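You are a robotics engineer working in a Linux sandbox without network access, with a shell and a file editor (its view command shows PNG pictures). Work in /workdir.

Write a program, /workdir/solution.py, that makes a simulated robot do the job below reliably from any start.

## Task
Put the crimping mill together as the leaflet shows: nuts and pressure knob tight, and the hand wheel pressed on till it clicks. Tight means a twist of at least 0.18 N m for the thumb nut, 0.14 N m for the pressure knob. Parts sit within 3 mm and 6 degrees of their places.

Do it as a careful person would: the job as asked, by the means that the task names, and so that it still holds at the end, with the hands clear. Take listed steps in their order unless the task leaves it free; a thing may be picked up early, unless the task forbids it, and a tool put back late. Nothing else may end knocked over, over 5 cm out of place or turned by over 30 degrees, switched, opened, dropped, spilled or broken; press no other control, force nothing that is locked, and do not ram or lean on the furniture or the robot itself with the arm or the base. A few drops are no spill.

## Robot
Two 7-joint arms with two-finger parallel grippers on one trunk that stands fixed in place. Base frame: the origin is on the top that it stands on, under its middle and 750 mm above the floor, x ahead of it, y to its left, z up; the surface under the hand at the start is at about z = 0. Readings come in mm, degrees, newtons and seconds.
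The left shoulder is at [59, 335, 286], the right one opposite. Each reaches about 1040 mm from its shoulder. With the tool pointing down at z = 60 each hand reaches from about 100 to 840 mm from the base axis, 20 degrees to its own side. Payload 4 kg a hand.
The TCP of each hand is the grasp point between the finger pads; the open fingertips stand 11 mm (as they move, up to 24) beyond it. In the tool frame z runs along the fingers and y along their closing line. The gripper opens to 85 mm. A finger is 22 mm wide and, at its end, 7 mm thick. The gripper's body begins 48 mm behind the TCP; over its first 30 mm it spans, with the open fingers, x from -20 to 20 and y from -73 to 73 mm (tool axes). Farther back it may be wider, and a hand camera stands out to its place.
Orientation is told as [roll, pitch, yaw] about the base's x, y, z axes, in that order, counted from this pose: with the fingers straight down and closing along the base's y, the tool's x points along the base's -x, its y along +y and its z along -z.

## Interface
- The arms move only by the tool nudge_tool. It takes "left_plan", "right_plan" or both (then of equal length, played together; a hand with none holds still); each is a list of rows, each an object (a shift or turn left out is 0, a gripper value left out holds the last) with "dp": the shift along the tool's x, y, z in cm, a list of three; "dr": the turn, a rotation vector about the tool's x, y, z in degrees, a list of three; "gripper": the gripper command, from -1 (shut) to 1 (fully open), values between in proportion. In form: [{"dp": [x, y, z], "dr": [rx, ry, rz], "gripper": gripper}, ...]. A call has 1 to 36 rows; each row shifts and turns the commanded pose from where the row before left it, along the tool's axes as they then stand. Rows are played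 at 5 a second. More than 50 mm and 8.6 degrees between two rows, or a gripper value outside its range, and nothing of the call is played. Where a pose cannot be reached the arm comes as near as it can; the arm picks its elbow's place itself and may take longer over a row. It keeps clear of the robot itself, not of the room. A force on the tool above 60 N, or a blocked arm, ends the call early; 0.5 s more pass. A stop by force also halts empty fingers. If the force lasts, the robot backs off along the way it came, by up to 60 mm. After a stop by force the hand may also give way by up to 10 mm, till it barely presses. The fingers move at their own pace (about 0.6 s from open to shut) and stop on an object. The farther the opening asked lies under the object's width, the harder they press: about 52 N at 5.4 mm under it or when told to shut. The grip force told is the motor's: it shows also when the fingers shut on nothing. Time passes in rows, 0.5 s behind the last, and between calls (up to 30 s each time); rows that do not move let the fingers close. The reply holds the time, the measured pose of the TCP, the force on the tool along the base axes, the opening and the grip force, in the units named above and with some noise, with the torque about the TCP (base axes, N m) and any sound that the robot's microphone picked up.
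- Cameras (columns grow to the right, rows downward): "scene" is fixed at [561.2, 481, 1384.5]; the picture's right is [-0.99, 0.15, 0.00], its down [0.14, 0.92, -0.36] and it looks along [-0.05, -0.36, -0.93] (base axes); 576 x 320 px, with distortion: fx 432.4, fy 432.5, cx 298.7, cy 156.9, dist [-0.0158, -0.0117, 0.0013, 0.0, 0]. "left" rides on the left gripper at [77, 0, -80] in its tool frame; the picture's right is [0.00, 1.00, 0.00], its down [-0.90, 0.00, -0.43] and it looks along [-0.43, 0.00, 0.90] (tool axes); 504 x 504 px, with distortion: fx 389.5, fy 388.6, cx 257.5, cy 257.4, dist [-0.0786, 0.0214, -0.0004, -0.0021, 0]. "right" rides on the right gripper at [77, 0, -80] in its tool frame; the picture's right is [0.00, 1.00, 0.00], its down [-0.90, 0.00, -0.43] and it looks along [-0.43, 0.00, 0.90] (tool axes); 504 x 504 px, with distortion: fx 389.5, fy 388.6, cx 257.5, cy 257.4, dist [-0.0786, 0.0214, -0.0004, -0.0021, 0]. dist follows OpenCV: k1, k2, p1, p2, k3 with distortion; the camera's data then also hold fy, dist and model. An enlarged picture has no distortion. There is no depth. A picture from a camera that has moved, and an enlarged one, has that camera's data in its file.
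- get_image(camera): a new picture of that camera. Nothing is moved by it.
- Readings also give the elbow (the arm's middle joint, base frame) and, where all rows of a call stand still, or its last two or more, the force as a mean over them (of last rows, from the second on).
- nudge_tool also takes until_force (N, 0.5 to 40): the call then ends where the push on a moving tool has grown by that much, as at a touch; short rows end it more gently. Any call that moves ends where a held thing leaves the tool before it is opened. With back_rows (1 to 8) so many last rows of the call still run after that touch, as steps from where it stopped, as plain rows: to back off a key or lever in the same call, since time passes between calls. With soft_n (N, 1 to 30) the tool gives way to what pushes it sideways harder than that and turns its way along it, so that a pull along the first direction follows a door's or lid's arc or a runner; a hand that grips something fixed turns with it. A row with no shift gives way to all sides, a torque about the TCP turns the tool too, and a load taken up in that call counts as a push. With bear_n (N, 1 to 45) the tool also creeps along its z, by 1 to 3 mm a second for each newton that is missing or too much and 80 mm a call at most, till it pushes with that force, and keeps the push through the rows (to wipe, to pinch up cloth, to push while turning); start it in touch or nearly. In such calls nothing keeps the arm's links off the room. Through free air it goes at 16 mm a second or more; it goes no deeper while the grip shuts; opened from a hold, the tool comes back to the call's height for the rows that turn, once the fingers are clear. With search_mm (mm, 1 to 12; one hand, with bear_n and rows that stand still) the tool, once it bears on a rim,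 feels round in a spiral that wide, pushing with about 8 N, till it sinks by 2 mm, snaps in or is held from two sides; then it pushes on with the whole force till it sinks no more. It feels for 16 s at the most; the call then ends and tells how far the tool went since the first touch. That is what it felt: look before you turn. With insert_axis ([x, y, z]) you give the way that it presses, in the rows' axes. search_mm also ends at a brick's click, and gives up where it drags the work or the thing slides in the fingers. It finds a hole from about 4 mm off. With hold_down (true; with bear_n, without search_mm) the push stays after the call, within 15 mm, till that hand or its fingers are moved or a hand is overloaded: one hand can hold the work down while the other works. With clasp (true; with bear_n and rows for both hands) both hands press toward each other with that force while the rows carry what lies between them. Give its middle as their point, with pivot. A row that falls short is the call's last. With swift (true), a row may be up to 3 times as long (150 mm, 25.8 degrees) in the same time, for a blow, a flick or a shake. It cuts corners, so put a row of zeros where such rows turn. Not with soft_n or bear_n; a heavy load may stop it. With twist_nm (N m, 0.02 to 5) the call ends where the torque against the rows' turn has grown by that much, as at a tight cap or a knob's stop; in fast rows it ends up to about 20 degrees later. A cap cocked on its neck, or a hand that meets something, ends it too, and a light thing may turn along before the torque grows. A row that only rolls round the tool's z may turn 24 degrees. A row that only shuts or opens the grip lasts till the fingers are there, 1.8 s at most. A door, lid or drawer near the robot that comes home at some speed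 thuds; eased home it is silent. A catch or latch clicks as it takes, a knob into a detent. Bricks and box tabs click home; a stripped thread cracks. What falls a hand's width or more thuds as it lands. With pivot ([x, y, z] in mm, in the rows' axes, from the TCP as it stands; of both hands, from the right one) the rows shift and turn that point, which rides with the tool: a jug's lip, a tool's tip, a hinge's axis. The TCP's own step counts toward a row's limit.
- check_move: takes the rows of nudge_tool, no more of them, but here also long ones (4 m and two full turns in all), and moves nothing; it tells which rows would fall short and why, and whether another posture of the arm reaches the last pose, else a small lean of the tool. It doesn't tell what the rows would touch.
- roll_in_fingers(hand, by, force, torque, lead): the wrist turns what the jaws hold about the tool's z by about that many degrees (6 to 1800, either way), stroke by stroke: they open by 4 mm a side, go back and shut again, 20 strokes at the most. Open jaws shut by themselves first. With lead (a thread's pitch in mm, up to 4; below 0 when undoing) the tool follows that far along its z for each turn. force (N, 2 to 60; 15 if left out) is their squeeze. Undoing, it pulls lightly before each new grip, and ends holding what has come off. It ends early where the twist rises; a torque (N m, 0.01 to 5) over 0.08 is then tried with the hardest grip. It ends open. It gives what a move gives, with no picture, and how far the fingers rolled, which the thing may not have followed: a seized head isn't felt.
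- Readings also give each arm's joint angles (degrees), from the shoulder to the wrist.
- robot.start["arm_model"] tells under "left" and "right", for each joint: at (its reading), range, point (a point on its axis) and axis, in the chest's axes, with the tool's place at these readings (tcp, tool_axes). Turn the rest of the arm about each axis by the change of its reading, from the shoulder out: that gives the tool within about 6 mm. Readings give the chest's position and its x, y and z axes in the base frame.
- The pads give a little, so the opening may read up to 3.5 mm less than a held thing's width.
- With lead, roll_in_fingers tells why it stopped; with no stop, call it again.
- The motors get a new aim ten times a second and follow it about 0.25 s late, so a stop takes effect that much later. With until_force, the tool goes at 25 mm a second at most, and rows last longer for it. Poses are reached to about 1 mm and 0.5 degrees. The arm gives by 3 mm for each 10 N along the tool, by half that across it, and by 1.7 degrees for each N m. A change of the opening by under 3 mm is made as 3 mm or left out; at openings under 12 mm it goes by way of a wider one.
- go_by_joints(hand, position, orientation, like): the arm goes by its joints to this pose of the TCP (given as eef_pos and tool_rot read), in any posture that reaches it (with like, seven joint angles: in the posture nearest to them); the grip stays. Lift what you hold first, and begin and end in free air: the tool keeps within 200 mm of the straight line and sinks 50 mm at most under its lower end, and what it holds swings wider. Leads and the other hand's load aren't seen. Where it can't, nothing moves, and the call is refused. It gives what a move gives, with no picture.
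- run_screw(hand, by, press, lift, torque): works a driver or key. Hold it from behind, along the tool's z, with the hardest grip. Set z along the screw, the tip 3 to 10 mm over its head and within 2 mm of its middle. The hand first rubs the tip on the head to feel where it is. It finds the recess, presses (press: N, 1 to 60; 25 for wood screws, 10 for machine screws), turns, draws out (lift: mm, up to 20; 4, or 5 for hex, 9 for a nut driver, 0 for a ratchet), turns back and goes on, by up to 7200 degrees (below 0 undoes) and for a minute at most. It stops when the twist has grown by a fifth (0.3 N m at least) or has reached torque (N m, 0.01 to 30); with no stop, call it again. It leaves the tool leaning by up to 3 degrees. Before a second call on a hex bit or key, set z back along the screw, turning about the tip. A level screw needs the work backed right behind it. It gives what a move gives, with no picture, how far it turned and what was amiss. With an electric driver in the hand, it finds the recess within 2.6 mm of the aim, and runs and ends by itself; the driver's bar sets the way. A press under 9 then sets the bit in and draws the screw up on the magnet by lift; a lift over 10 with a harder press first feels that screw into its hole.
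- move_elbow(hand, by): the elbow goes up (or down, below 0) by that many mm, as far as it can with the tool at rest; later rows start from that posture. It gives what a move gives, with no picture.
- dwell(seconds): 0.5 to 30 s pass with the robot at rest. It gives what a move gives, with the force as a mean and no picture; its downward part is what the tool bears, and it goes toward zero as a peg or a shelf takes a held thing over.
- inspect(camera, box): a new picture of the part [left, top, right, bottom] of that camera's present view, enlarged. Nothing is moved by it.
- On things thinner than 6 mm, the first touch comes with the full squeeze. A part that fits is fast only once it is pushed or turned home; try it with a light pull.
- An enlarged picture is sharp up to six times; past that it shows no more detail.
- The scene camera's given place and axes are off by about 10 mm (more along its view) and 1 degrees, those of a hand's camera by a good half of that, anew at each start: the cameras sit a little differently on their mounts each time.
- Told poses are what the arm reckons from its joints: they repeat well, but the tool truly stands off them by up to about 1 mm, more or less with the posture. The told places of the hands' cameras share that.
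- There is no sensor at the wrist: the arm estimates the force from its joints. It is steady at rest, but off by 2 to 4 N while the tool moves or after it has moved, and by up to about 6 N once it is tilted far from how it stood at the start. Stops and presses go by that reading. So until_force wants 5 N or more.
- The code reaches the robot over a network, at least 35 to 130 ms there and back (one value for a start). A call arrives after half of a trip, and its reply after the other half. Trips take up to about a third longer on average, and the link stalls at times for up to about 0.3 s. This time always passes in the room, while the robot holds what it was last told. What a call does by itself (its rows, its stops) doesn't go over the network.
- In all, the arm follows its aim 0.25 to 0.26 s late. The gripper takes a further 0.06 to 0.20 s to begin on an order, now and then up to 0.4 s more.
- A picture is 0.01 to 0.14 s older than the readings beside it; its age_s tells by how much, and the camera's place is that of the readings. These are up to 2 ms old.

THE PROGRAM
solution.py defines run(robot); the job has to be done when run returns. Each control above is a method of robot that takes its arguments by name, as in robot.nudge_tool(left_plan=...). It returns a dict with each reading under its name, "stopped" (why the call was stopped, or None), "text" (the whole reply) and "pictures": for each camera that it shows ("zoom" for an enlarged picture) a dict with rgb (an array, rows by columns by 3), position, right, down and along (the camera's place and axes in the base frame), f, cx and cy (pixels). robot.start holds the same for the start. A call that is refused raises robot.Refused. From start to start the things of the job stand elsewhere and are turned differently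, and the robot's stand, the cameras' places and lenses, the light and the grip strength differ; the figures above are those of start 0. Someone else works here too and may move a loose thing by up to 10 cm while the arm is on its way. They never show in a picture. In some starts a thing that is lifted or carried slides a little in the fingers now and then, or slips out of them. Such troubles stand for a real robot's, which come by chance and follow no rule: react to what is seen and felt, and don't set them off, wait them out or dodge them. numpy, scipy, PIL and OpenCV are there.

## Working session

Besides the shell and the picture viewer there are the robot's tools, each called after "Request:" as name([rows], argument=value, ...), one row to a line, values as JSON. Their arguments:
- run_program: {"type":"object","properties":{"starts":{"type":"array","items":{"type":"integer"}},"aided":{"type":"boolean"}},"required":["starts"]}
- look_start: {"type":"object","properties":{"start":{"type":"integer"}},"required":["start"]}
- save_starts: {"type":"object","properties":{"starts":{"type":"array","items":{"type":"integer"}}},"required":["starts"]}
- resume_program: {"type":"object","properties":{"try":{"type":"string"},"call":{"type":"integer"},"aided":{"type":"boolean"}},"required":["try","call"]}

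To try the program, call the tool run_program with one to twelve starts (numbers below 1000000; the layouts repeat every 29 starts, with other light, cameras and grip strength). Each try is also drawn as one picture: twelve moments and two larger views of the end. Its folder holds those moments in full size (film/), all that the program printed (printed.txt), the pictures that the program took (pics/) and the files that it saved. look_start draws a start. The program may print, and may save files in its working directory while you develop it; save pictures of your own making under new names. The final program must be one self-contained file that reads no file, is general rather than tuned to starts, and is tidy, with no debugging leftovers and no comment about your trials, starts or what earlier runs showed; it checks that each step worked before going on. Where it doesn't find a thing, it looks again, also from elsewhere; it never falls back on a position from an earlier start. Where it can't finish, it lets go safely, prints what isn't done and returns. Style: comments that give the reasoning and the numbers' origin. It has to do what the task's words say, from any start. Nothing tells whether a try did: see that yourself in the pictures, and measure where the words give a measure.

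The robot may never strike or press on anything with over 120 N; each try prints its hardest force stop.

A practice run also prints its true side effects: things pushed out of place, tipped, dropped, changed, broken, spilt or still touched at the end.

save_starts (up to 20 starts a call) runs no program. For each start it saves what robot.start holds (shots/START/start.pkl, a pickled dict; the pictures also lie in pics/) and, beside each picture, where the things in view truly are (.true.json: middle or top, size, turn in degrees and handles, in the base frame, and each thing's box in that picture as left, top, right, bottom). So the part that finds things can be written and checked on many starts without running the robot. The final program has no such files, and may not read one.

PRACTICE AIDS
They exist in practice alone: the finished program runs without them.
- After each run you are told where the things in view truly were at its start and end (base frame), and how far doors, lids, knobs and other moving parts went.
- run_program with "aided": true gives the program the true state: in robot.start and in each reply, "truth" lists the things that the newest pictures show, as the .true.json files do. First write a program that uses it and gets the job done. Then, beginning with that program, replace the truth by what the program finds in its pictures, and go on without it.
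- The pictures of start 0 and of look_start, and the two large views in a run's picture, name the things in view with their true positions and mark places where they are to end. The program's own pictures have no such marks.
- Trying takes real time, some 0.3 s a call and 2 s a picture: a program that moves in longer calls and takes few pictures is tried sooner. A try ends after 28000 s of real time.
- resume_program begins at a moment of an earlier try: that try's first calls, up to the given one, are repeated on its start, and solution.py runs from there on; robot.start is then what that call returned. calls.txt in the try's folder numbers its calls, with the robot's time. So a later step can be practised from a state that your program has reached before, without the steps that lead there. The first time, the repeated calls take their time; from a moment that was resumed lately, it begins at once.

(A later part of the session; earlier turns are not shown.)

```bash
cd /workdir/dev; cat x_log.py x_run.py dv.py
```

```text
# ---- development only: logging, overlays, state
import pickle, time, os, traceback, glob
np.set_printoptions(precision=2, suppress=True, linewidth=200)
_LOG = open("log.txt", "w")
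_N = {"call": 0, "pic": 0, "t0": time.time()}
_print = print
def log(*a, **k):
    _print(*a, file=_LOG, **k); _LOG.flush()
def print(*a, **k):
    log("!!", *a, **k); _print(f"[{_N['call']}]", *(str(x)[:170] for x in a), **k)
_call = Link.call
def _logged(self, control, **a):
    t = time.time()
    r = _call(self, control, **a)
    _N["call"] += 1
    if control not in ("inspect", "get_image"):
        side = a.get("hand") or ("left" if "left_plan" in a else "right")
        rows = a.get(side + "_plan", [])
        opts = {k: v for k, v in a.items() if not k.endswith("_plan") and k != "hand"}
        extra = [l[:150] for l in r["text"].split("\n") if not l.startswith(("left_", "right_", "chest", "time_s", "left joints", "right joints"))]
        log(f"      #{_N['call']} t={r.get('time_s')} real={time.time()-t:.1f} {control[:6]} {side[0]} n={len(rows)} {opts or ''} p={r.get(side+'_eef_pos')} r={r.get(side+'_tool_rot')} F={r.get(side+'_wrist_force')} M={r.get(side+'_moment')} w={r.get(side+'_width')} g={r.get(side+'_grip_force')} {extra or ''}")
    return r
Link.call = _logged
def snap(tag, views, items, others=()):
    ims = []
    for v in views[-4:]:
        im = np.ascontiguousarray(v.rgb.copy())
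        for shape, pose in items:
            if pose is not None:
                for u in v.project(carry(pose, v.edges_of(shape, pose, [o for o in others if o[0] is not shape])[0])):
                    cv2.circle(im, (int(u[0] * 16), int(u[1] * 16)), 12, (0, 255, 0), -1, cv2.LINE_AA, 4)
        ims.append(im)
    h = max(i.shape[0] for i in ims)
    cv2.imwrite(f"s{_N['call']:04d}_{tag.replace(' ', '')}.jpg", np.hstack([np.pad(i, ((0, h - i.shape[0]), (0, 0), (0, 0))) for i in ims])[:, :, ::-1], [1, 82])
_FITS = []
_fit = fit_edges
def fit_edges(*a, **k):
    f = _fit(*a, **k); _FITS.append(f); del _FITS[:-60]
    return f
def spy(owner, name, after, before=None):
    inner = owner[name] if isinstance(owner, dict) else getattr(owner, name)
    def outer(*a, **k):
        memo = before(*a, **k) if before else None
        r = inner(*a, **k)
        after(r, memo, *a, **k)
        return r
    owner.__setitem__(name, outer) if isinstance(owner, dict) else setattr(owner, name, outer)
def fresh(value=None):
    _FITS.clear(); return value
def _read(r, memo, views, kind, place, floor, others, known=()):
    if r[1] is not None:
        log(f"   read {kind.name} merit {r[0]:.2f} at {carry(r[1], kind.middle).round(1)} tilt {kind.tilt(r[1]):.0f}" + (f" moved {twist_of(inverse(known[0]) @ r[1])}" if known else ""))
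    if known: snap("exam" + kind.name, views, [(kind.shape, r[1])], others)
spy(globals(), "read_part", _read)
spy(globals(), "leaflet_in", lambda r, m, views: (log("   leaflet", None if r is None else twist_of(r)), snap("leaf", views, [(LEAFLET.shape, r)])))
spy(globals(), "recognise", lambda r, m, views, kind, *a, **k: log(f"   recognise {kind.name} {r.support:.2f} {r.pose[:3, 3]}") if len(a[0]) == 1 else None)
spy(Job, "find_leaflet", lambda r, m, job, hand: log("   leaflet fit", twist_of(job.leaflet.pose), max(f.support for f in _FITS[-7:])))
spy(Job, "calibrate", lambda r, m, job, hand, *a: log("   mount", hand.side, twist_of(hand.mount), "frame", twist_of(job.frame.pose)))
spy(Job, "list_contents", lambda r, m, job, tray, views: snap("tray", views, [(t.kind.shape, t.pose) for t in job.standing()]))
spy(Job, "seek", lambda r, m, job, kind: log("   sought", kind.name))
spy(Job, "choose_front", lambda r, m, job: log("   front", heading(job.frame.pose[:3, 0])))
def _sf(r, before, job, views):
    f = max(_FITS, key=lambda f: f.support)
    log(f"   frame {r} sup {f.support:.2f} n {f.count} moved {twist_of(inverse(before) @ f.pose)}")
    if f.support < 0.65: snap("frame", views, [(FRAME.shape, f.pose)], job.around(job.frame))
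spy(Job, "sight_frame", _sf, lambda job, views: fresh(job.frame.pose))
def _sl(r, before, job, hand):
    log(f"   load {bool(r)} firm {_FITS[0].support:.2f} n {_FITS[0].count} slid {max(f.support for f in _FITS[1:]):.2f} moved {twist_of(hand.load_pose @ inverse(before))}")
    if r: snap("load", r, [(hand.load.kind.shape, r[0].tool @ hand.load_pose)])
spy(Job, "sight_load", _sl, lambda job, hand: fresh(hand.load_pose))
_merit = merit
def merit(fit, kind, views, others, whole=True):
    m = _merit(fit, kind, views, others, whole)
    if not whole: _SEAT.append((round(float(m), 2), fit.count, round(float(fit.pose[2, 3]), 1))); _SEAT_VIEWS[:] = [views, others]
    return m
_SEAT, _SEAT_VIEWS = [], []
_ss = Job.sight_seat
def sight_seat(job, hand, thing, seat, allowed):
    _SEAT.clear()
    try: return _ss(job, hand, thing, seat, allowed)
    finally:
        log(f"   seat {thing.kind.name} off {twist_of(inverse(job.frame.pose @ seat) @ thing.pose)} {_SEAT}")
        if _SEAT: snap("seat" + thing.kind.name, _SEAT_VIEWS[0], [(thing.kind.shape, thing.pose)], _SEAT_VIEWS[1])
Job.sight_seat = sight_seat
spy(Job, "examine", lambda p, m, job, t, old: log(f"   plan {t.kind.name} {'PARK ' + str(p.target[:3, 3]) if p.seat is None else ''} {p.hand.side} cost {p.cost:.1f} drop {p.drop:.1f} tilt {tilt_of(t.pose @ p.grip):.0f} lean {tilt_of(p.target @ p.grip):.0f} hold {p.faces.hold(p.grip):.2f}"))
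spy(Job, "insert", lambda r, m, job, hand, seat: log("   inserted", twist_of(inverse(job.frame.pose @ seat) @ hand.pose @ hand.load_pose)))
KINDS = {k.name: k for k in (*PARTS, FRAME, ROLLER_TRAY, YOKE_TRAY, BARE_TRAY, LEAFLET)}
def save_state(job, kind):
    th = lambda t: (t.kind.name, t.pose, t.seat, t.set_down)
    st = dict(frame=th(job.frame), leaflet=th(job.leaflet), trays=[th(t) for t in job.trays], parts=[th(t) for t in job.parts], last={k.name: v for k, v in job.last_seen.items()},
              hands=[(h.mount, h.offset, dict(h.lens, rgb=np.zeros(h.lens["rgb"].shape, bool))) for h in job.hands], arm_model=job.link.readings["arm_model"], readings={k: v for k, v in job.link.readings.items() if k != "pictures"})
    pickle.dump(st, open(f"state_{_N['call']}.pkl", "wb"))
    log(f"== {kind.name} at call {_N['call']} t {job.link.readings['time_s']} real {time.time()-_N['t0']:.0f} cpu {time.process_time():.0f}")
spy(Job, "fit", lambda *a: None, save_state)
def load_state(robot, path):
    st = pickle.load(open(path, "rb"))
    _N["call"] = int(path.split("_")[-1][:-4])
    class R:
        def __getattr__(s, n): return getattr(robot, n)
    r = R(); r.start = dict(st["readings"], pictures={s: h[2] for s, h in zip(("left", "right"), st["hands"])})
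    job = Job(r)
    def th(n, p, s, d):
        t = Thing(KINDS[n], p); t.seat, t.set_down = s, d; return t
    job.frame, job.leaflet = th(*st["frame"]), th(*st["leaflet"])
    job.trays, job.parts = [th(*t) for t in st["trays"]], [th(*t) for t in st["parts"]]
    job.last_seen = {KINDS[k]: v for k, v in st["last"].items()}
    for h, (m, o, _) in zip(job.hands, st["hands"]): h.mount, h.offset = m, o; h.aim = h.pose
    return job
def guarded(job, steps):
    for step in steps:
        try: step()
        except Trouble as trouble: print("Stopped:", trouble)
        except Exception:
            log(traceback.format_exc()); _print(traceback.format_exc()[-500:])
    print("missing", [kind.name for kind in PARTS for _ in job.free_seats(kind)], job.link.readings["time_s"], round(time.time() - _N["t0"]))
def go_on(job, kinds=PARTS):
    for kind in kinds:
        while job.free_seats(kind): job.persist(job.fit, kind)
def run(robot):
    job = Job(robot)
    guarded(job, (job.assemble, job.withdraw))
import pickle,sys,glob,time
import numpy as np, cv2
from sheet import sheet
np.set_printoptions(precision=2,suppress=True,linewidth=170)
def load(*names):
    for n in names:
        exec(compile(open(f'/workdir/dev/{n}.py').read(),n+'.py','exec'),globals())
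def cam_of(p):
    C=np.eye(4); M=np.array([p['right'],p['down'],p['along']]).T
    U,_,V=np.linalg.svd(M); C[:3,:3]=U@V; C[:3,3]=p['position']; return C
def overlay(view,items,scale=1,others=()):
    im=cv2.resize(view.rgb,None,fx=scale,fy=scale,interpolation=cv2.INTER_CUBIC) if scale!=1 else view.rgb.copy()
    im=np.ascontiguousarray(im)
    for k,(sh,T) in enumerate(items):
        pts,_=view.edges_of(sh,T,others)
        for u in view.project(carry(T,pts)):
            u=(u+.5)*scale-.5
            cv2.circle(im,(int(round(u[0]*16)),int(round(u[1]*16))),14,[(0,255,0),(0,80,255),(255,255,0),(255,0,255)][k%4],-1,cv2.LINE_AA,4)
    return im
import json
def zv(f):
    j=json.load(open(f[:-4]+'.json')); rgb=np.ascontiguousarray(cv2.imread(f)[:,:,::-1])
    told=upright(j['down'],j['along'],j['position'])
    return View(rgb,j['f'],(j['cx'],j['cy']),told,[(hand_shape(85,False),told@inverse(NOMINAL_MOUNT))])
def sv(S,k):
    d=S['views'][k]
    return View(cv2.imdecode(d['rgb'],1),d['f'],d['c'],d['camera'],[(hand_shape(85,False),d['told']@inverse(NOMINAL_MOUNT))] if k!='scene' else [])
load(*[f[:-3] for f in sorted(glob.glob('m[0-8]_*.py'))])
def run_state(run, call=None):
    fs=sorted(glob.glob(f'/workdir/runs/{run}/state_*.pkl'),key=lambda f:int(f.split('_')[-1][:-4]))
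    return pickle.load(open(fs[0] if call is None else f'/workdir/runs/{run}/state_{call}.pkl','rb'))
def run_view(run, call, mount=None, opening=85):
    f=glob.glob(f'/workdir/runs/{run}/pics/{call:03d}_zoom.png')[0]; v=zv(f); v.told=v.camera.copy(); v.tool=v.told@inverse(NOMINAL_MOUNT)
    v.blockers=[(hand_shape(round(opening),False),v.tool)]
    if mount is not None: v.camera=v.told@mount
    return v
def pano(run, first, mount):
    h=Hand.__new__(Hand); h.lens={'rgb':np.zeros((504,504,3)),'f':389.5}; it=iter(range(first,first+4))
    h.picture=lambda box: run_view(run,next(it),mount)
    return h.panorama()
KINDS = {k.name: k for k in (*PARTS, FRAME, ROLLER_TRAY, YOKE_TRAY, BARE_TRAY, LEAFLET)}
def job_from(run, call):
    st=run_state(run,call)
    class R: pass
    r=R(); r.start=dict(st["readings"], pictures={s: h[2] for s, h in zip(("left", "right"), st["hands"])})
    job=Job(r)
    def th(n,p,s,d):
        t=Thing(KINDS[n],p); t.seat,t.set_down=s,d; return t
    job.frame, job.leaflet = th(*st["frame"]), th(*st["leaflet"])
    job.trays, job.parts = [th(*t) for t in st["trays"]], [th(*t) for t in st["parts"]]
    for h,(m,o,_) in zip(job.hands,st["hands"]): h.mount,h.offset=m,o; h.aim=h.pose
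    return job
def place(h,P):
    h.link.readings[f'{h.side}_eef_pos']=P[:3,3]-h.offset; h.link.readings[f'{h.side}_tool_rot']=Rotation.from_matrix((P@inverse(FINGERS_DOWN))[:3,:3]).as_euler('xyz',degrees=True); h.aim=h.pose
def told(p,r):
    P=shift(p); P[:3,:3]=Rotation.from_euler('xyz',r,degrees=True).as_matrix(); return P@FINGERS_DOWN
def pics_before(run, call):
    """numbers of the zoom pictures, in the order taken, with my call numbers"""
    zs=sorted(int(f.split('/')[-1].split('_')[0]) for f in glob.glob(f'/workdir/runs/{run}/pics/*_zoom.png'))
    calls=[int(l.split()[0]) for l in open(f'/workdir/runs/{run}/calls.txt') if 'inspect' in l]
    return dict(zip(calls,zs))
def graded(view,shape,pose,others=(),scale=2,crop=None):
    pts,n=view.edges_of(shape,pose,others); px=view.project(carry(pose,pts)); pl,st=view.steps_across(px,n,3)
    al=max(1.2,.2*view.scale_at(pose[:3,3])); ag=(np.sqrt(np.clip((st-FAINT)/(PLAIN-FAINT),0,1))*(np.abs(pl)<al)).max(1)
    im=cv2.resize(view.rgb,None,fx=scale,fy=scale,interpolation=cv2.INTER_CUBIC)
    for u,a in zip(px,ag):
        u=(u+.5)*scale-.5; cv2.circle(im,(int(u[0]*16),int(u[1]*16)),20,(0,255,0) if a>.5 else (255,0,0),-1,cv2.LINE_AA,4)
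    return im
```

```bash
cd /workdir; ls runs | tail -30; cat runs/02[3-7]*/log.txt | grep '^      #' | grep -oE "\[['\"].*\]$" | sed -E 's/[0-9]+(\.[0-9]+)?/N/g' | sort | uniq -c | sort -rn | head -40
```

```text
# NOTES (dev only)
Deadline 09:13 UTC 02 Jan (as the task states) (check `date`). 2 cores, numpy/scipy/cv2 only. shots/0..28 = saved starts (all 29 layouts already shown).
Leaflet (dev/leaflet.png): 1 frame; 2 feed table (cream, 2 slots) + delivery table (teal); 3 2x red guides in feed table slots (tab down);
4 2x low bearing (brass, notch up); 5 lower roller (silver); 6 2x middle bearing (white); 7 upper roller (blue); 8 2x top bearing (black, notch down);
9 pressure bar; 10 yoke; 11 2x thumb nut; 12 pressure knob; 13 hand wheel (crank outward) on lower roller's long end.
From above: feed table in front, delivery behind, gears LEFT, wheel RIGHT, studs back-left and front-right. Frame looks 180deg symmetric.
R(tool)=Rz(yaw)Ry(pitch)Rx(roll)@diag(-1,1,-1). Arms mirrored; j7=0 when yaw=azimuth(from shoulder)+180; j7 rises with yaw for RIGHT, falls for LEFT. nudge returns no pictures; picture ~0.4s real.
014_start3
015_start3
016_start3
017_start3
018_start3
019_start3
020_start3
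021_start3
022_start3
023_start3
024_start3
025_start29
025_start30
025_start33
026_start0
026_start1
026_start10
026_start13
026_start15
026_start18
026_start19
026_start2
026_start21
026_start24
026_start26
026_start4
027_start19
027_start2
027_start3
027_start4
    470 ['stops so far: N, the hardest at N N']
     75 ['right hand out of reach, approached as far as the arm can: row N']
     52 ['left hand out of reach, approached as far as the arm can: row N']
     43 ['left hand out of reach, approached as far as the arm can: row N', 'stops so far: N, the hardest at N N']
     42 ['right hand out of reach, approached as far as the arm can: row N', 'stops so far: N, the hardest at N N']
     21 ['right hand out of reach, approached as far as the arm can: row N (row N: the arm would meet the other arm; short by N mm and N degrees)']
     12 ['fingers rolled: N', 'strokes: N']
     11 ['stops so far: N, the hardest at N N', "stopped in row N (left hand): the force on the tool changed by as much as was asked; the commanded pose now lies on the row's line, as far along as th"]
      8 ["stopped in row N (right hand): the force on the tool changed by as much as was asked; the commanded pose now lies on the row's line, as far along as t"]
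      5 ['fingers rolled: N', 'strokes: N', 'stopped: the twist at the wrist rose to the torque asked for']
      3 ['the right upper arm leant on something, up to N N']
      3 ['stops so far: N, the hardest at N N', 'stopped in row N (right hand): the force on the tool passed its limit at N N (the readings are from after the stop); the commanded pose is now the m']
      3 ['stops so far: N, the hardest at N N', 'fingers rolled: N', 'strokes: N']
      2 ['right hand out of reach, approached as far as the arm can: row N (row N: joint N at its end (N is at the shoulder); short by N mm and N degrees)']
      2 ['fingers rolled: N', 'strokes: N', 'stopped: the grip shut on nothing']
      1 ['stops so far: N, the hardest at N N', 'fingers rolled: N', 'strokes: N', 'stopped: the twist at the wrist rose to the torque asked for']
      1 ['stops so far: N, the hardest at N N', "stopped in row N (right hand): the force on the tool changed by as much as was asked; the commanded pose now lies on the row's line, as far along as t"]
      1 ['right hand out of reach, approached as far as the arm can: row N (row N: joint N at its end (N is at the shoulder); short by N mm and N degrees']
      1 ["stopped in row N (right hand): the force on the tool changed by as much as was asked; the commanded pose now lies on the row's line, as far along as "]
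      1 ["stopped in row N (left hand): the force on the tool changed by as much as was asked; the commanded pose now lies on the row's line, as far along as th"]
```

```bash
cd /workdir; grep -n "leant on" runs/02[3-7]*/log.txt | cut -c1-260; grep -c "would meet the other arm" runs/02[3-7]*/log.txt; grep -n "passed its limit" runs/02[3-7]*/log.txt | cut -c1-330; cat runs/027_start3/printed.txt | tail -20;  grep -v '^      #' runs/027_start4/log.txt | grep -vE '^   (frame True|inserted)' | grep -vE "read .* merit 0\.[0-4]" | cut -c1-150 | head -70
```

```text
runs/027_start4/log.txt:711:      #997 t=1430.4 real=2.1 nudge_ r n=9 {'until_force': 8} p=[855.9, -274.4, 25.0] r=[-0.4, -34.9, -45.1] F=[0.1, -0.3, 2.9] M=[0.22, 0.1, -0.01] w=37.2 g=0.0 ['the right upper arm leant on something, up to 18 N']
runs/027_start4/log.txt:712:      #998 t=1431.4 real=1.1 nudge_ r n=1  p=[856.0, -276.0, 25.8] r=[-0.3, -35.1, -45.7] F=[0.3, 0.9, 3.0] M=[-0.11, 0.13, -0.1] w=28.1 g=40.8 ['the right upper arm leant on something, up to 21 N']
runs/027_start4/log.txt:713:      #999 t=1433.2 real=2.5 nudge_ r n=6  p=[855.6, -275.7, 61.1] r=[-0.9, -35.2, -45.3] F=[1.8, -0.4, -1.1] M=[0.19, 0.05, -0.03] w=28.1 g=40.9 ['the right upper arm leant on something, up to 19 N']
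runs/023_start3/log.txt:0
runs/024_start3/log.txt:0
runs/025_start29/log.txt:0
runs/025_start30/log.txt:0
runs/025_start33/log.txt:0
runs/026_start0/log.txt:0
runs/026_start1/log.txt:0
runs/026_start10/log.txt:0
runs/026_start13/log.txt:0
runs/026_start15/log.txt:0
runs/026_start18/log.txt:0
runs/026_start19/log.txt:0
runs/026_start2/log.txt:0
runs/026_start21/log.txt:0
runs/026_start24/log.txt:0
runs/026_start26/log.txt:0
runs/026_start4/log.txt:0
runs/027_start19/log.txt:0
runs/027_start2/log.txt:0
runs/027_start3/log.txt:0
runs/027_start4/log.txt:21
runs/027_start2/log.txt:620:      #854 t=1389.2 real=7.7 nudge_ r n=28  p=[261.7, -152.4, 210.9] r=[0.9, 0.1, 147.0] F=[-1.4, -2.1, 3.3] M=[0.05, -0.01, 0.01] w=85.7 g=0.8 ['stops so far: 1, the hardest at 89 N', 'stopped in row 19 (right hand): the force on the tool passed its limit at 89 N (the readings are from after the stop
runs/027_start2/log.txt:621:!! Trying again: the right hand was stopped on its way: stopped in row 19 (right hand): the force on the tool passed its limit at 89 N (the readings are from after the stop); the commanded pose is now the measured one.
runs/027_start2/log.txt:711:      #995 t=1558.2 real=9.1 nudge_ r n=36  p=[302.7, -135.9, 238.5] r=[1.9, -1.7, 161.8] F=[-2.3, -0.1, 4.2] M=[-0.24, -0.05, -0.01] w=86.0 g=2.7 ['stops so far: 2, the hardest at 89 N', 'stopped in row 24 (right hand): the force on the tool passed its limit at 70 N (the readings are from after the s
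runs/027_start2/log.txt:712:!! Trying again: the right hand was stopped on its way: stopped in row 24 (right hand): the force on the tool passed its limit at 70 N (the readings are from after the stop); the commanded pose is now the measured one.
runs/027_start3/log.txt:547:      #514 t=1263.7 real=18.1 nudge_ r n=12 {'bear_n': 28, 'hold_down': True} p=[557.2, -59.2, 123.9] r=[0.5, -10.8, -113.1] F=[1.6, -0.9, -0.1] M=[0.26, 0.25, -0.08] w=5.7 g=0.2 ['stops so far: 1, the hardest at 60 N', 'stopped in row 12 (right hand): the force on the tool passed its limit at 60 N (t
[452] Trying again: the pressure knob isn't seen where it lay.
[530] Trying again: the hand wheel doesn't click.
[718] Trying again: the frame isn't seen beside the hand wheel.
[921] Trying again: the frame isn't seen beside the hand wheel.
[1111] Trying again: the frame isn't seen beside the hand wheel.
[1136] Trying again: the hand wheel isn't seen where it lay.
[1167] Trying again: the hand wheel isn't seen where it lay.
[1196] Stopped: the hand wheel isn't seen where it lay
[1202] missing ['hand wheel'] 2647.7 4303
   recognise frame 0.81 [435.1  -93.78   2.37]
   mount right [ 1.72 -0.75  6.44  0.13 -0.06 -0.71] frame [437.53 -95.76  -3.63   0.     0.   135.76]
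   leaflet [ 270.28 -124.11    0.      0.      0.    126.  ]
   leaflet [ 289.53 -135.97    0.      0.      0.    130.  ]
   leaflet fit [ 289.72 -136.61    0.34   -0.03    0.03  129.85] 0.15282205825991363
   mount right [ 0.99 -0.8   5.51  0.06  0.15 -1.07] frame [438.6  -97.2   -1.74   0.     0.   136.21]
   mount left [ 3.73 -1.25 -0.14 -0.17  0.41  0.26] frame [435.2  -94.79  -0.25   0.     0.   136.19]
   recognise tray 0.94 [256.94 158.04   1.45]
   recognise tray 0.88 [251.56 162.41  -0.49]
   read yoke merit 0.94 at [202.4  59.5  18. ] tilt 0
   read delivery table merit 0.84 at [369.4 199.   25.3] tilt 1
   read delivery table merit 0.56 at [367.  201.6  25.2] tilt 1
   read delivery table merit 0.83 at [369.4 199.   25.3] tilt 1
   read feed table merit 0.81 at [318.5 154.4  25.6] tilt 0
   read pressure bar merit 0.84 at [258.7 108.7  17.8] tilt 1
   read hand wheel merit 0.84 at [121.9 158.9  30.4] tilt 1
   read pressure knob merit 0.79 at [148.2 301.4  17.6] tilt 0
   read pressure knob merit 0.79 at [148.3 301.7  17.3] tilt 0
   read pressure knob merit 0.65 at [147.2 300.3  20.3] tilt 9
   read thumb nut merit 0.81 at [283.9 339.   11.8] tilt 8
   read thumb nut merit 0.84 at [304.8 289.7  12.2] tilt 0
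   recognise tray 0.89 [ 660.9  -270.1    -1.79]
   recognise tray 0.84 [ 665.42 -266.9    -1.95]
   read upper roller merit 0.52 at [ 576.4 -337.2   19.5] tilt 0
   read upper roller merit 0.54 at [ 578.3 -335.1   20.8] tilt 2
   front -43.80705400403746
== feed table at call 92 t 197.2 real 303 cpu 103
   read feed table merit 0.86 at [320.8 153.5  22.5] tilt 0 moved [-2.2  -1.12 -3.12 -0.02 -0.04 -0.  ]
   plan feed table  right cost 1.1 drop 0.0 tilt 0 lean 0 hold 0.81
   load True firm 0.83 n 360 slid 0.84 moved [ 0.19 -0.23  0.43 -0.01 -0.33 -0.36]
   load True firm 0.83 n 374 slid 0.83 moved [-0.   -0.    0.05  0.02  0.12 -0.01]
   load True firm 0.83 n 374 slid 0.83 moved [-0.01  0.01  0.    0.03  0.   -0.  ]
   seat feed table off [-0.37 -0.   -0.1  -0.11  0.18  0.09] [(0.9, 438, 2.7), (0.55, 418, 3.8), (0.32, 418, 7.5), (0.17, 428, 14.1)]
== delivery table at call 115 t 231.9 real 342 cpu 105
   read delivery table merit 0.71 at [369.9 198.3  22.2] tilt 1 moved [-0.44 -0.14 -3.06 -0.58 -1.    0.26]
   plan delivery table  right cost 0.2 drop 0.0 tilt 1 lean 0 hold 1.00
   load True firm 0.80 n 210 slid 0.87 moved [ 0.19 -0.03  1.07  0.15 -0.19 -0.31]
   load True firm 0.92 n 212 slid 0.92 moved [-0.04 -0.07  0.24 -0.09 -0.26 -0.11]
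   load True firm 0.95 n 212 slid 0.95 moved [ 0.03 -0.   -0.02 -0.02 -0.02 -0.  ]
   seat delivery table off [-0.1   0.23 -0.28  0.04 -0.03 -0.03] [(0.97, 258, 2.1), (0.97, 258, 2.1), (0.42, 250, 6.7), (0.29, 264, 11.4)]
== paper guide at call 138 t 259.4 real 375 cpu 106
   read paper guide merit 0.73 at [ 671.2 -205.5    9.7] tilt 0
   read paper guide merit 0.64 at [ 668.5 -207.6    9.6] tilt 0
   sought paper guide
   read paper guide merit 0.81 at [ 669.1 -207.9   10.6] tilt 1 moved [-0.6   3.15  0.87  0.08 -0.87  0.24]
   plan paper guide  right cost 0.1 drop 2.3 tilt 1 lean 0 hold 1.00
   load True firm 0.87 n 240 slid 0.85 moved [ 0.17 -0.02  0.27 -0.09 -2.5   0.1 ]
   load True firm 0.69 n 244 slid 0.82 moved [ 1.23  0.1  -3.21 -0.05 11.34 -0.04]
   load True firm 0.66 n 240 slid 0.82 moved [ -2.35  -0.13   3.71   0.06 -11.72   0.01]
   load True firm 0.78 n 240 slid 0.78 moved [ 0.06 -0.05  0.13 -0.01 -0.46  0.04]
   load True firm 0.76 n 240 slid 0.76 moved [-0.18  0.03  0.03 -0.01  0.31 -0.01]
   seat paper guide off [ 0.4  -0.25 -1.25 -0.15 -0.01  0.17] [(0.97, 208, 45.9), (0.93, 208, 45.8), (0.39, 332, 54.0)]
== paper guide at call 191 t 324.9 real 457 cpu 118
   read paper guide merit 0.68 at [ 760.  -126.     7.8] tilt 0
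   read paper guide merit 0.56 at [ 757.3 -130.     8.5] tilt 21
   sought paper guide
   read paper guide merit 0.72 at [ 761.1 -124.8    5.3] tilt 0 moved [ 1.61 -0.08 -2.49  0.11 -0.44 -0.18]
   plan paper guide  right cost 2.7 drop 3.0 tilt 10 lean 10 hold 1.00
!! Trying again: the fingers met something on their way down to the paper guide.
== paper guide at call 238 t 389.1 real 529 cpu 129
   read paper guide merit 0.78 at [ 761.1 -125.     5. ] tilt 1 moved [-0.16 -0.18 -0.28 -0.43  0.01  0.05]
   plan paper guide  right cost 2.6 drop 2.9 tilt 10 lean 10 hold 1.00
   load True firm 0.58 n 261 slid 0.79 moved [ 0.1  -0.05  3.18  0.12 -3.76 -0.04]
   load True firm 0.74 n 268 slid 0.76 moved [-0.28  0.01  0.07  0.08  0.66 -0.06]
   load True firm 0.82 n 262 slid 0.74 moved [ 0.27  0.    0.02 -0.04 -0.7  -0.02]
   load True firm 0.74 n 268 slid 0.81 moved [-0.25 -0.   -0.02  0.03  0.66  0.02]
   seat paper guide off [ 0.94 -0.11 -0.84  0.04 -3.71  0.07] [(0.86, 200, 44.3), (0.79, 204, 46.3), (0.7, 278, 50.0), (0.67, 392, 47.4), (0.68, 392, 
== low bearing at call 272 t 430.4 real 581 cpu 133
   read low bearing merit 0.70 at [ 621.9 -193.5    8.4] tilt 0
   sought low bearing
```

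```bash
cd /workdir; grep -n "roll_i" runs/027_start[34]/log.txt | cut -c1-330 | sed -E 's/runs\/027_//; s/\{.by.*\} //'; grep -n "bear_n" runs/027_start[34]/log.txt | cut -c1-260
```

```text
start3/log.txt:446:      #416 t=688.5 real=81.4 roll_i l n=0 p=[584.5, -71.5, 129.8] r=[0.0, 0.5, -2.6] F=[0.7, 1.1, 0.9] M=[-0.1, 0.03, 0.11] w=35.7 g=0.2 ['fingers rolled: 540.0', 'strokes: 4']
start3/log.txt:447:      #417 t=732.4 real=90.8 roll_i l n=0 p=[583.7, -71.9, 128.7] r=[0.5, 0.2, -2.4] F=[1.3, 0.8, -0.3] M=[-0.14, 0.07, 0.17] w=35.7 g=0.0 ['fingers rolled: 540.0', 'strokes: 4']
start3/log.txt:448:      #418 t=775.6 real=93.6 roll_i l n=0 p=[585.2, -72.0, 127.5] r=[0.6, 0.2, -2.9] F=[0.7, 0.0, 0.5] M=[-0.04, 0.16, 0.0] w=35.7 g=0.2 ['fingers rolled: 540.0', 'strokes: 4']
start3/log.txt:449:      #419 t=822.6 real=99.3 roll_i l n=0 p=[584.7, -71.7, 127.1] r=[-0.2, -1.0, 132.6] F=[0.8, 1.2, -0.6] M=[-0.15, 0.17, 0.09] w=35.7 g=0.0 ['fingers rolled: 402.0', 'strokes: 5', 'stopped: the twist at the wrist rose to the torque asked for']
start3/log.txt:473:      #441 t=896.2 real=91.2 roll_i l n=0 p=[502.6, -167.7, 134.4] r=[0.9, 0.4, -17.4] F=[0.1, 0.9, -0.9] M=[-0.15, 0.07, 0.27] w=35.7 g=0.1 ['fingers rolled: 540.0', 'strokes: 4']
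start3/log.txt:474:      #442 t=940.3 real=95.3 roll_i l n=0 p=[502.7, -167.1, 133.0] r=[0.7, -0.2, -17.7] F=[0.2, -0.3, -0.1] M=[0.05, 0.09, 0.12] w=35.7 g=0.2 ['fingers rolled: 540.0', 'strokes: 4']
start3/log.txt:475:      #443 t=984.5 real=102.6 roll_i l n=0 p=[501.6, -166.8, 130.9] r=[0.7, -0.6, -18.0] F=[-0.1, 1.6, -0.6] M=[-0.39, -0.16, 0.13] w=35.7 g=0.1 ['fingers rolled: 540.0', 'strokes: 4']
start3/log.txt:476:      #444 t=1032.4 real=108.2 roll_i l n=0 p=[501.5, -167.4, 129.6] r=[-1.1, -0.3, 120.1] F=[0.4, 0.9, -0.8] M=[-0.07, 0.11, 0.27] w=35.7 g=0.0 ['fingers rolled: 390.0', 'strokes: 5', 'stopped: the twist at the wrist rose to the torque asked for']
start3/log.txt:519:      #488 t=1145.6 real=97.2 roll_i l n=0 p=[543.2, -119.7, 134.7] r=[0.3, 0.3, -2.5] F=[-0.3, 0.2, -0.7] M=[-0.05, 0.01, 0.11] w=50.0 g=0.1 ['fingers rolled: 540.0', 'strokes: 4']
start3/log.txt:520:      #489 t=1191.2 real=93.9 roll_i l n=0 p=[542.9, -119.8, 133.2] r=[0.2, -0.3, -2.2] F=[0.7, 0.2, -0.3] M=[-0.04, 0.14, 0.17] w=48.7 g=0.1 ['fingers rolled: 540.0', 'strokes: 4']
start3/log.txt:521:      #490 t=1218.3 real=54.6 roll_i l n=0 p=[543.2, -119.6, 133.4] r=[0.0, -0.2, 30.4] F=[0.8, -0.8, -0.3] M=[0.18, 0.1, 0.16] w=50.0 g=0.0 ['fingers rolled: 172.0', 'strokes: 3', 'stopped: the twist at the wrist rose to the torque asked for']
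start4/log.txt:950:      #1229 t=1751.4 real=103.5 roll_i r n=0 p=[407.1, -40.2, 132.6] r=[0.7, -0.2, 95.6] F=[0.9, 0.2, -0.3] M=[0.01, 0.16, 0.05] w=35.6 g=0.0 ['fingers rolled: 540.0', 'strokes: 5']
start4/log.txt:951:      #1230 t=1796.7 real=104.0 roll_i r n=0 p=[407.2, -40.1, 133.9] r=[1.5, 0.0, 94.9] F=[1.0, -0.7, -1.3] M=[0.14, 0.13, 0.02] w=35.6 g=0.1 ['fingers rolled: 540.0', 'strokes: 5']
start4/log.txt:952:      #1231 t=1847.4 real=114.5 roll_i r n=0 p=[407.0, -40.1, 136.8] r=[1.0, -1.4, -175.9] F=[2.8, 0.6, -0.5] M=[0.13, 0.51, -0.04] w=0.0 g=33.0 ['fingers rolled: 450.0', 'strokes: 4', 'stopped: the grip shut on nothing']
start4/log.txt:964:      #1243 t=1906.1 real=97.4 roll_i r n=0 p=[407.2, -40.5, 126.0] r=[-0.1, -0.5, 170.5] F=[2.1, -0.4, -1.7] M=[0.14, 0.15, -0.07] w=36.0 g=0.0 ['fingers rolled: 352.0', 'strokes: 5', 'stopped: the twist at the wrist rose to the torque asked for']
start4/log.txt:996:      #1273 t=1995.8 real=113.6 roll_i r n=0 p=[465.9, -153.0, 132.6] r=[0.2, -0.5, 155.7] F=[1.5, 2.4, 0.1] M=[-0.25, 0.28, -0.08] w=35.6 g=0.0 ['fingers rolled: 540.0', 'strokes: 5']
start4/log.txt:997:      #1274 t=2040.9 real=109.0 roll_i r n=0 p=[465.1, -152.5, 135.1] r=[0.5, -0.5, 155.6] F=[1.9, 1.7, -1.5] M=[-0.15, 0.34, 0.07] w=35.6 g=0.0 ['fingers rolled: 540.0', 'strokes: 5']
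start4/log.txt:998:      #1275 t=2078.5 real=90.3 roll_i r n=0 p=[465.9, -152.7, 137.5] r=[0.8, 0.3, 64.6] F=[1.6, 0.2, 0.9] M=[-0.01, 0.26, -0.07] w=0.0 g=33.4 ['fingers rolled: 311.0', 'strokes: 3', 'stopped: the grip shut on nothing']
start4/log.txt:1012:      #1290 t=2149.7 real=133.7 roll_i r n=0 p=[465.5, -152.9, 125.7] r=[-0.2, -0.6, 33.2] F=[2.3, 0.4, -0.3] M=[0.03, 0.37, 0.11] w=35.6 g=0.0 ['fingers rolled: 415.0', 'strokes: 5', 'stopped: the twist at the wrist rose to the torque asked for']
runs/027_start3/log.txt:445:      #415 t=645.2 real=21.7 nudge_ l n=12 {'bear_n': 6, 'twist_nm': 0.38} p=[584.4, -71.6, 130.6] r=[0.0, 0.0, -2.6] F=[0.7, 1.6, 4.6] M=[0.05, 0.22, 0.25] w=23.5 g=50.7 
runs/027_start3/log.txt:472:      #440 t=852.7 real=20.9 nudge_ l n=12 {'bear_n': 6, 'twist_nm': 0.38} p=[501.7, -167.2, 135.3] r=[0.3, 0.4, -17.4] F=[-3.0, 1.4, 5.1] M=[0.09, -0.02, 0.35] w=23.5 g=50.9 
runs/027_start3/log.txt:518:      #487 t=1099.9 real=17.9 nudge_ l n=12 {'bear_n': 6, 'twist_nm': 0.31} p=[543.1, -119.4, 136.2] r=[0.2, 0.0, -2.8] F=[-0.9, 1.8, 4.6] M=[-0.08, 0.03, 0.17] w=33.6 g=50.7 
runs/027_start3/log.txt:547:      #514 t=1263.7 real=18.1 nudge_ r n=12 {'bear_n': 28, 'hold_down': True} p=[557.2, -59.2, 123.9] r=[0.5, -10.8, -113.1] F=[1.6, -0.9, -0.1] M=[0.26, 0.25, -0.08] w=5.7 g=0.2 ['stops so far: 1, the hardest at 60 N', 'stopped in 
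runs/027_start4/log.txt:949:      #1228 t=1706.5 real=22.0 nudge_ r n=12 {'bear_n': 6, 'twist_nm': 0.38} p=[406.9, -40.7, 130.8] r=[0.0, 0.2, 96.1] F=[1.4, -2.8, 7.0] M=[0.18, 0.21, 0.02] w=23.6 g=41.0 
runs/027_start4/log.txt:963:      #1242 t=1868.1 real=22.8 nudge_ r n=12 {'bear_n': 6, 'twist_nm': 0.38} p=[406.5, -40.4, 124.6] r=[0.0, 0.2, 171.5] F=[2.7, -2.6, 8.3] M=[0.04, 0.55, 0.13] w=23.6 g=40.8 
runs/027_start4/log.txt:995:      #1272 t=1950.8 real=24.2 nudge_ r n=12 {'bear_n': 6, 'twist_nm': 0.38} p=[464.9, -152.8, 130.1] r=[-0.3, 0.2, 156.1] F=[0.5, 0.6, 8.9] M=[-0.46, 0.38, -0.03] w=23.6 g=41.3 
runs/027_start4/log.txt:1011:      #1289 t=2101.9 real=27.1 nudge_ r n=12 {'bear_n': 6, 'twist_nm': 0.38} p=[465.1, -153.2, 123.8] r=[-0.3, -0.1, 66.4] F=[0.6, 0.2, 4.3] M=[-0.44, 0.11, -0.06] w=24.0 g=40.5 
```

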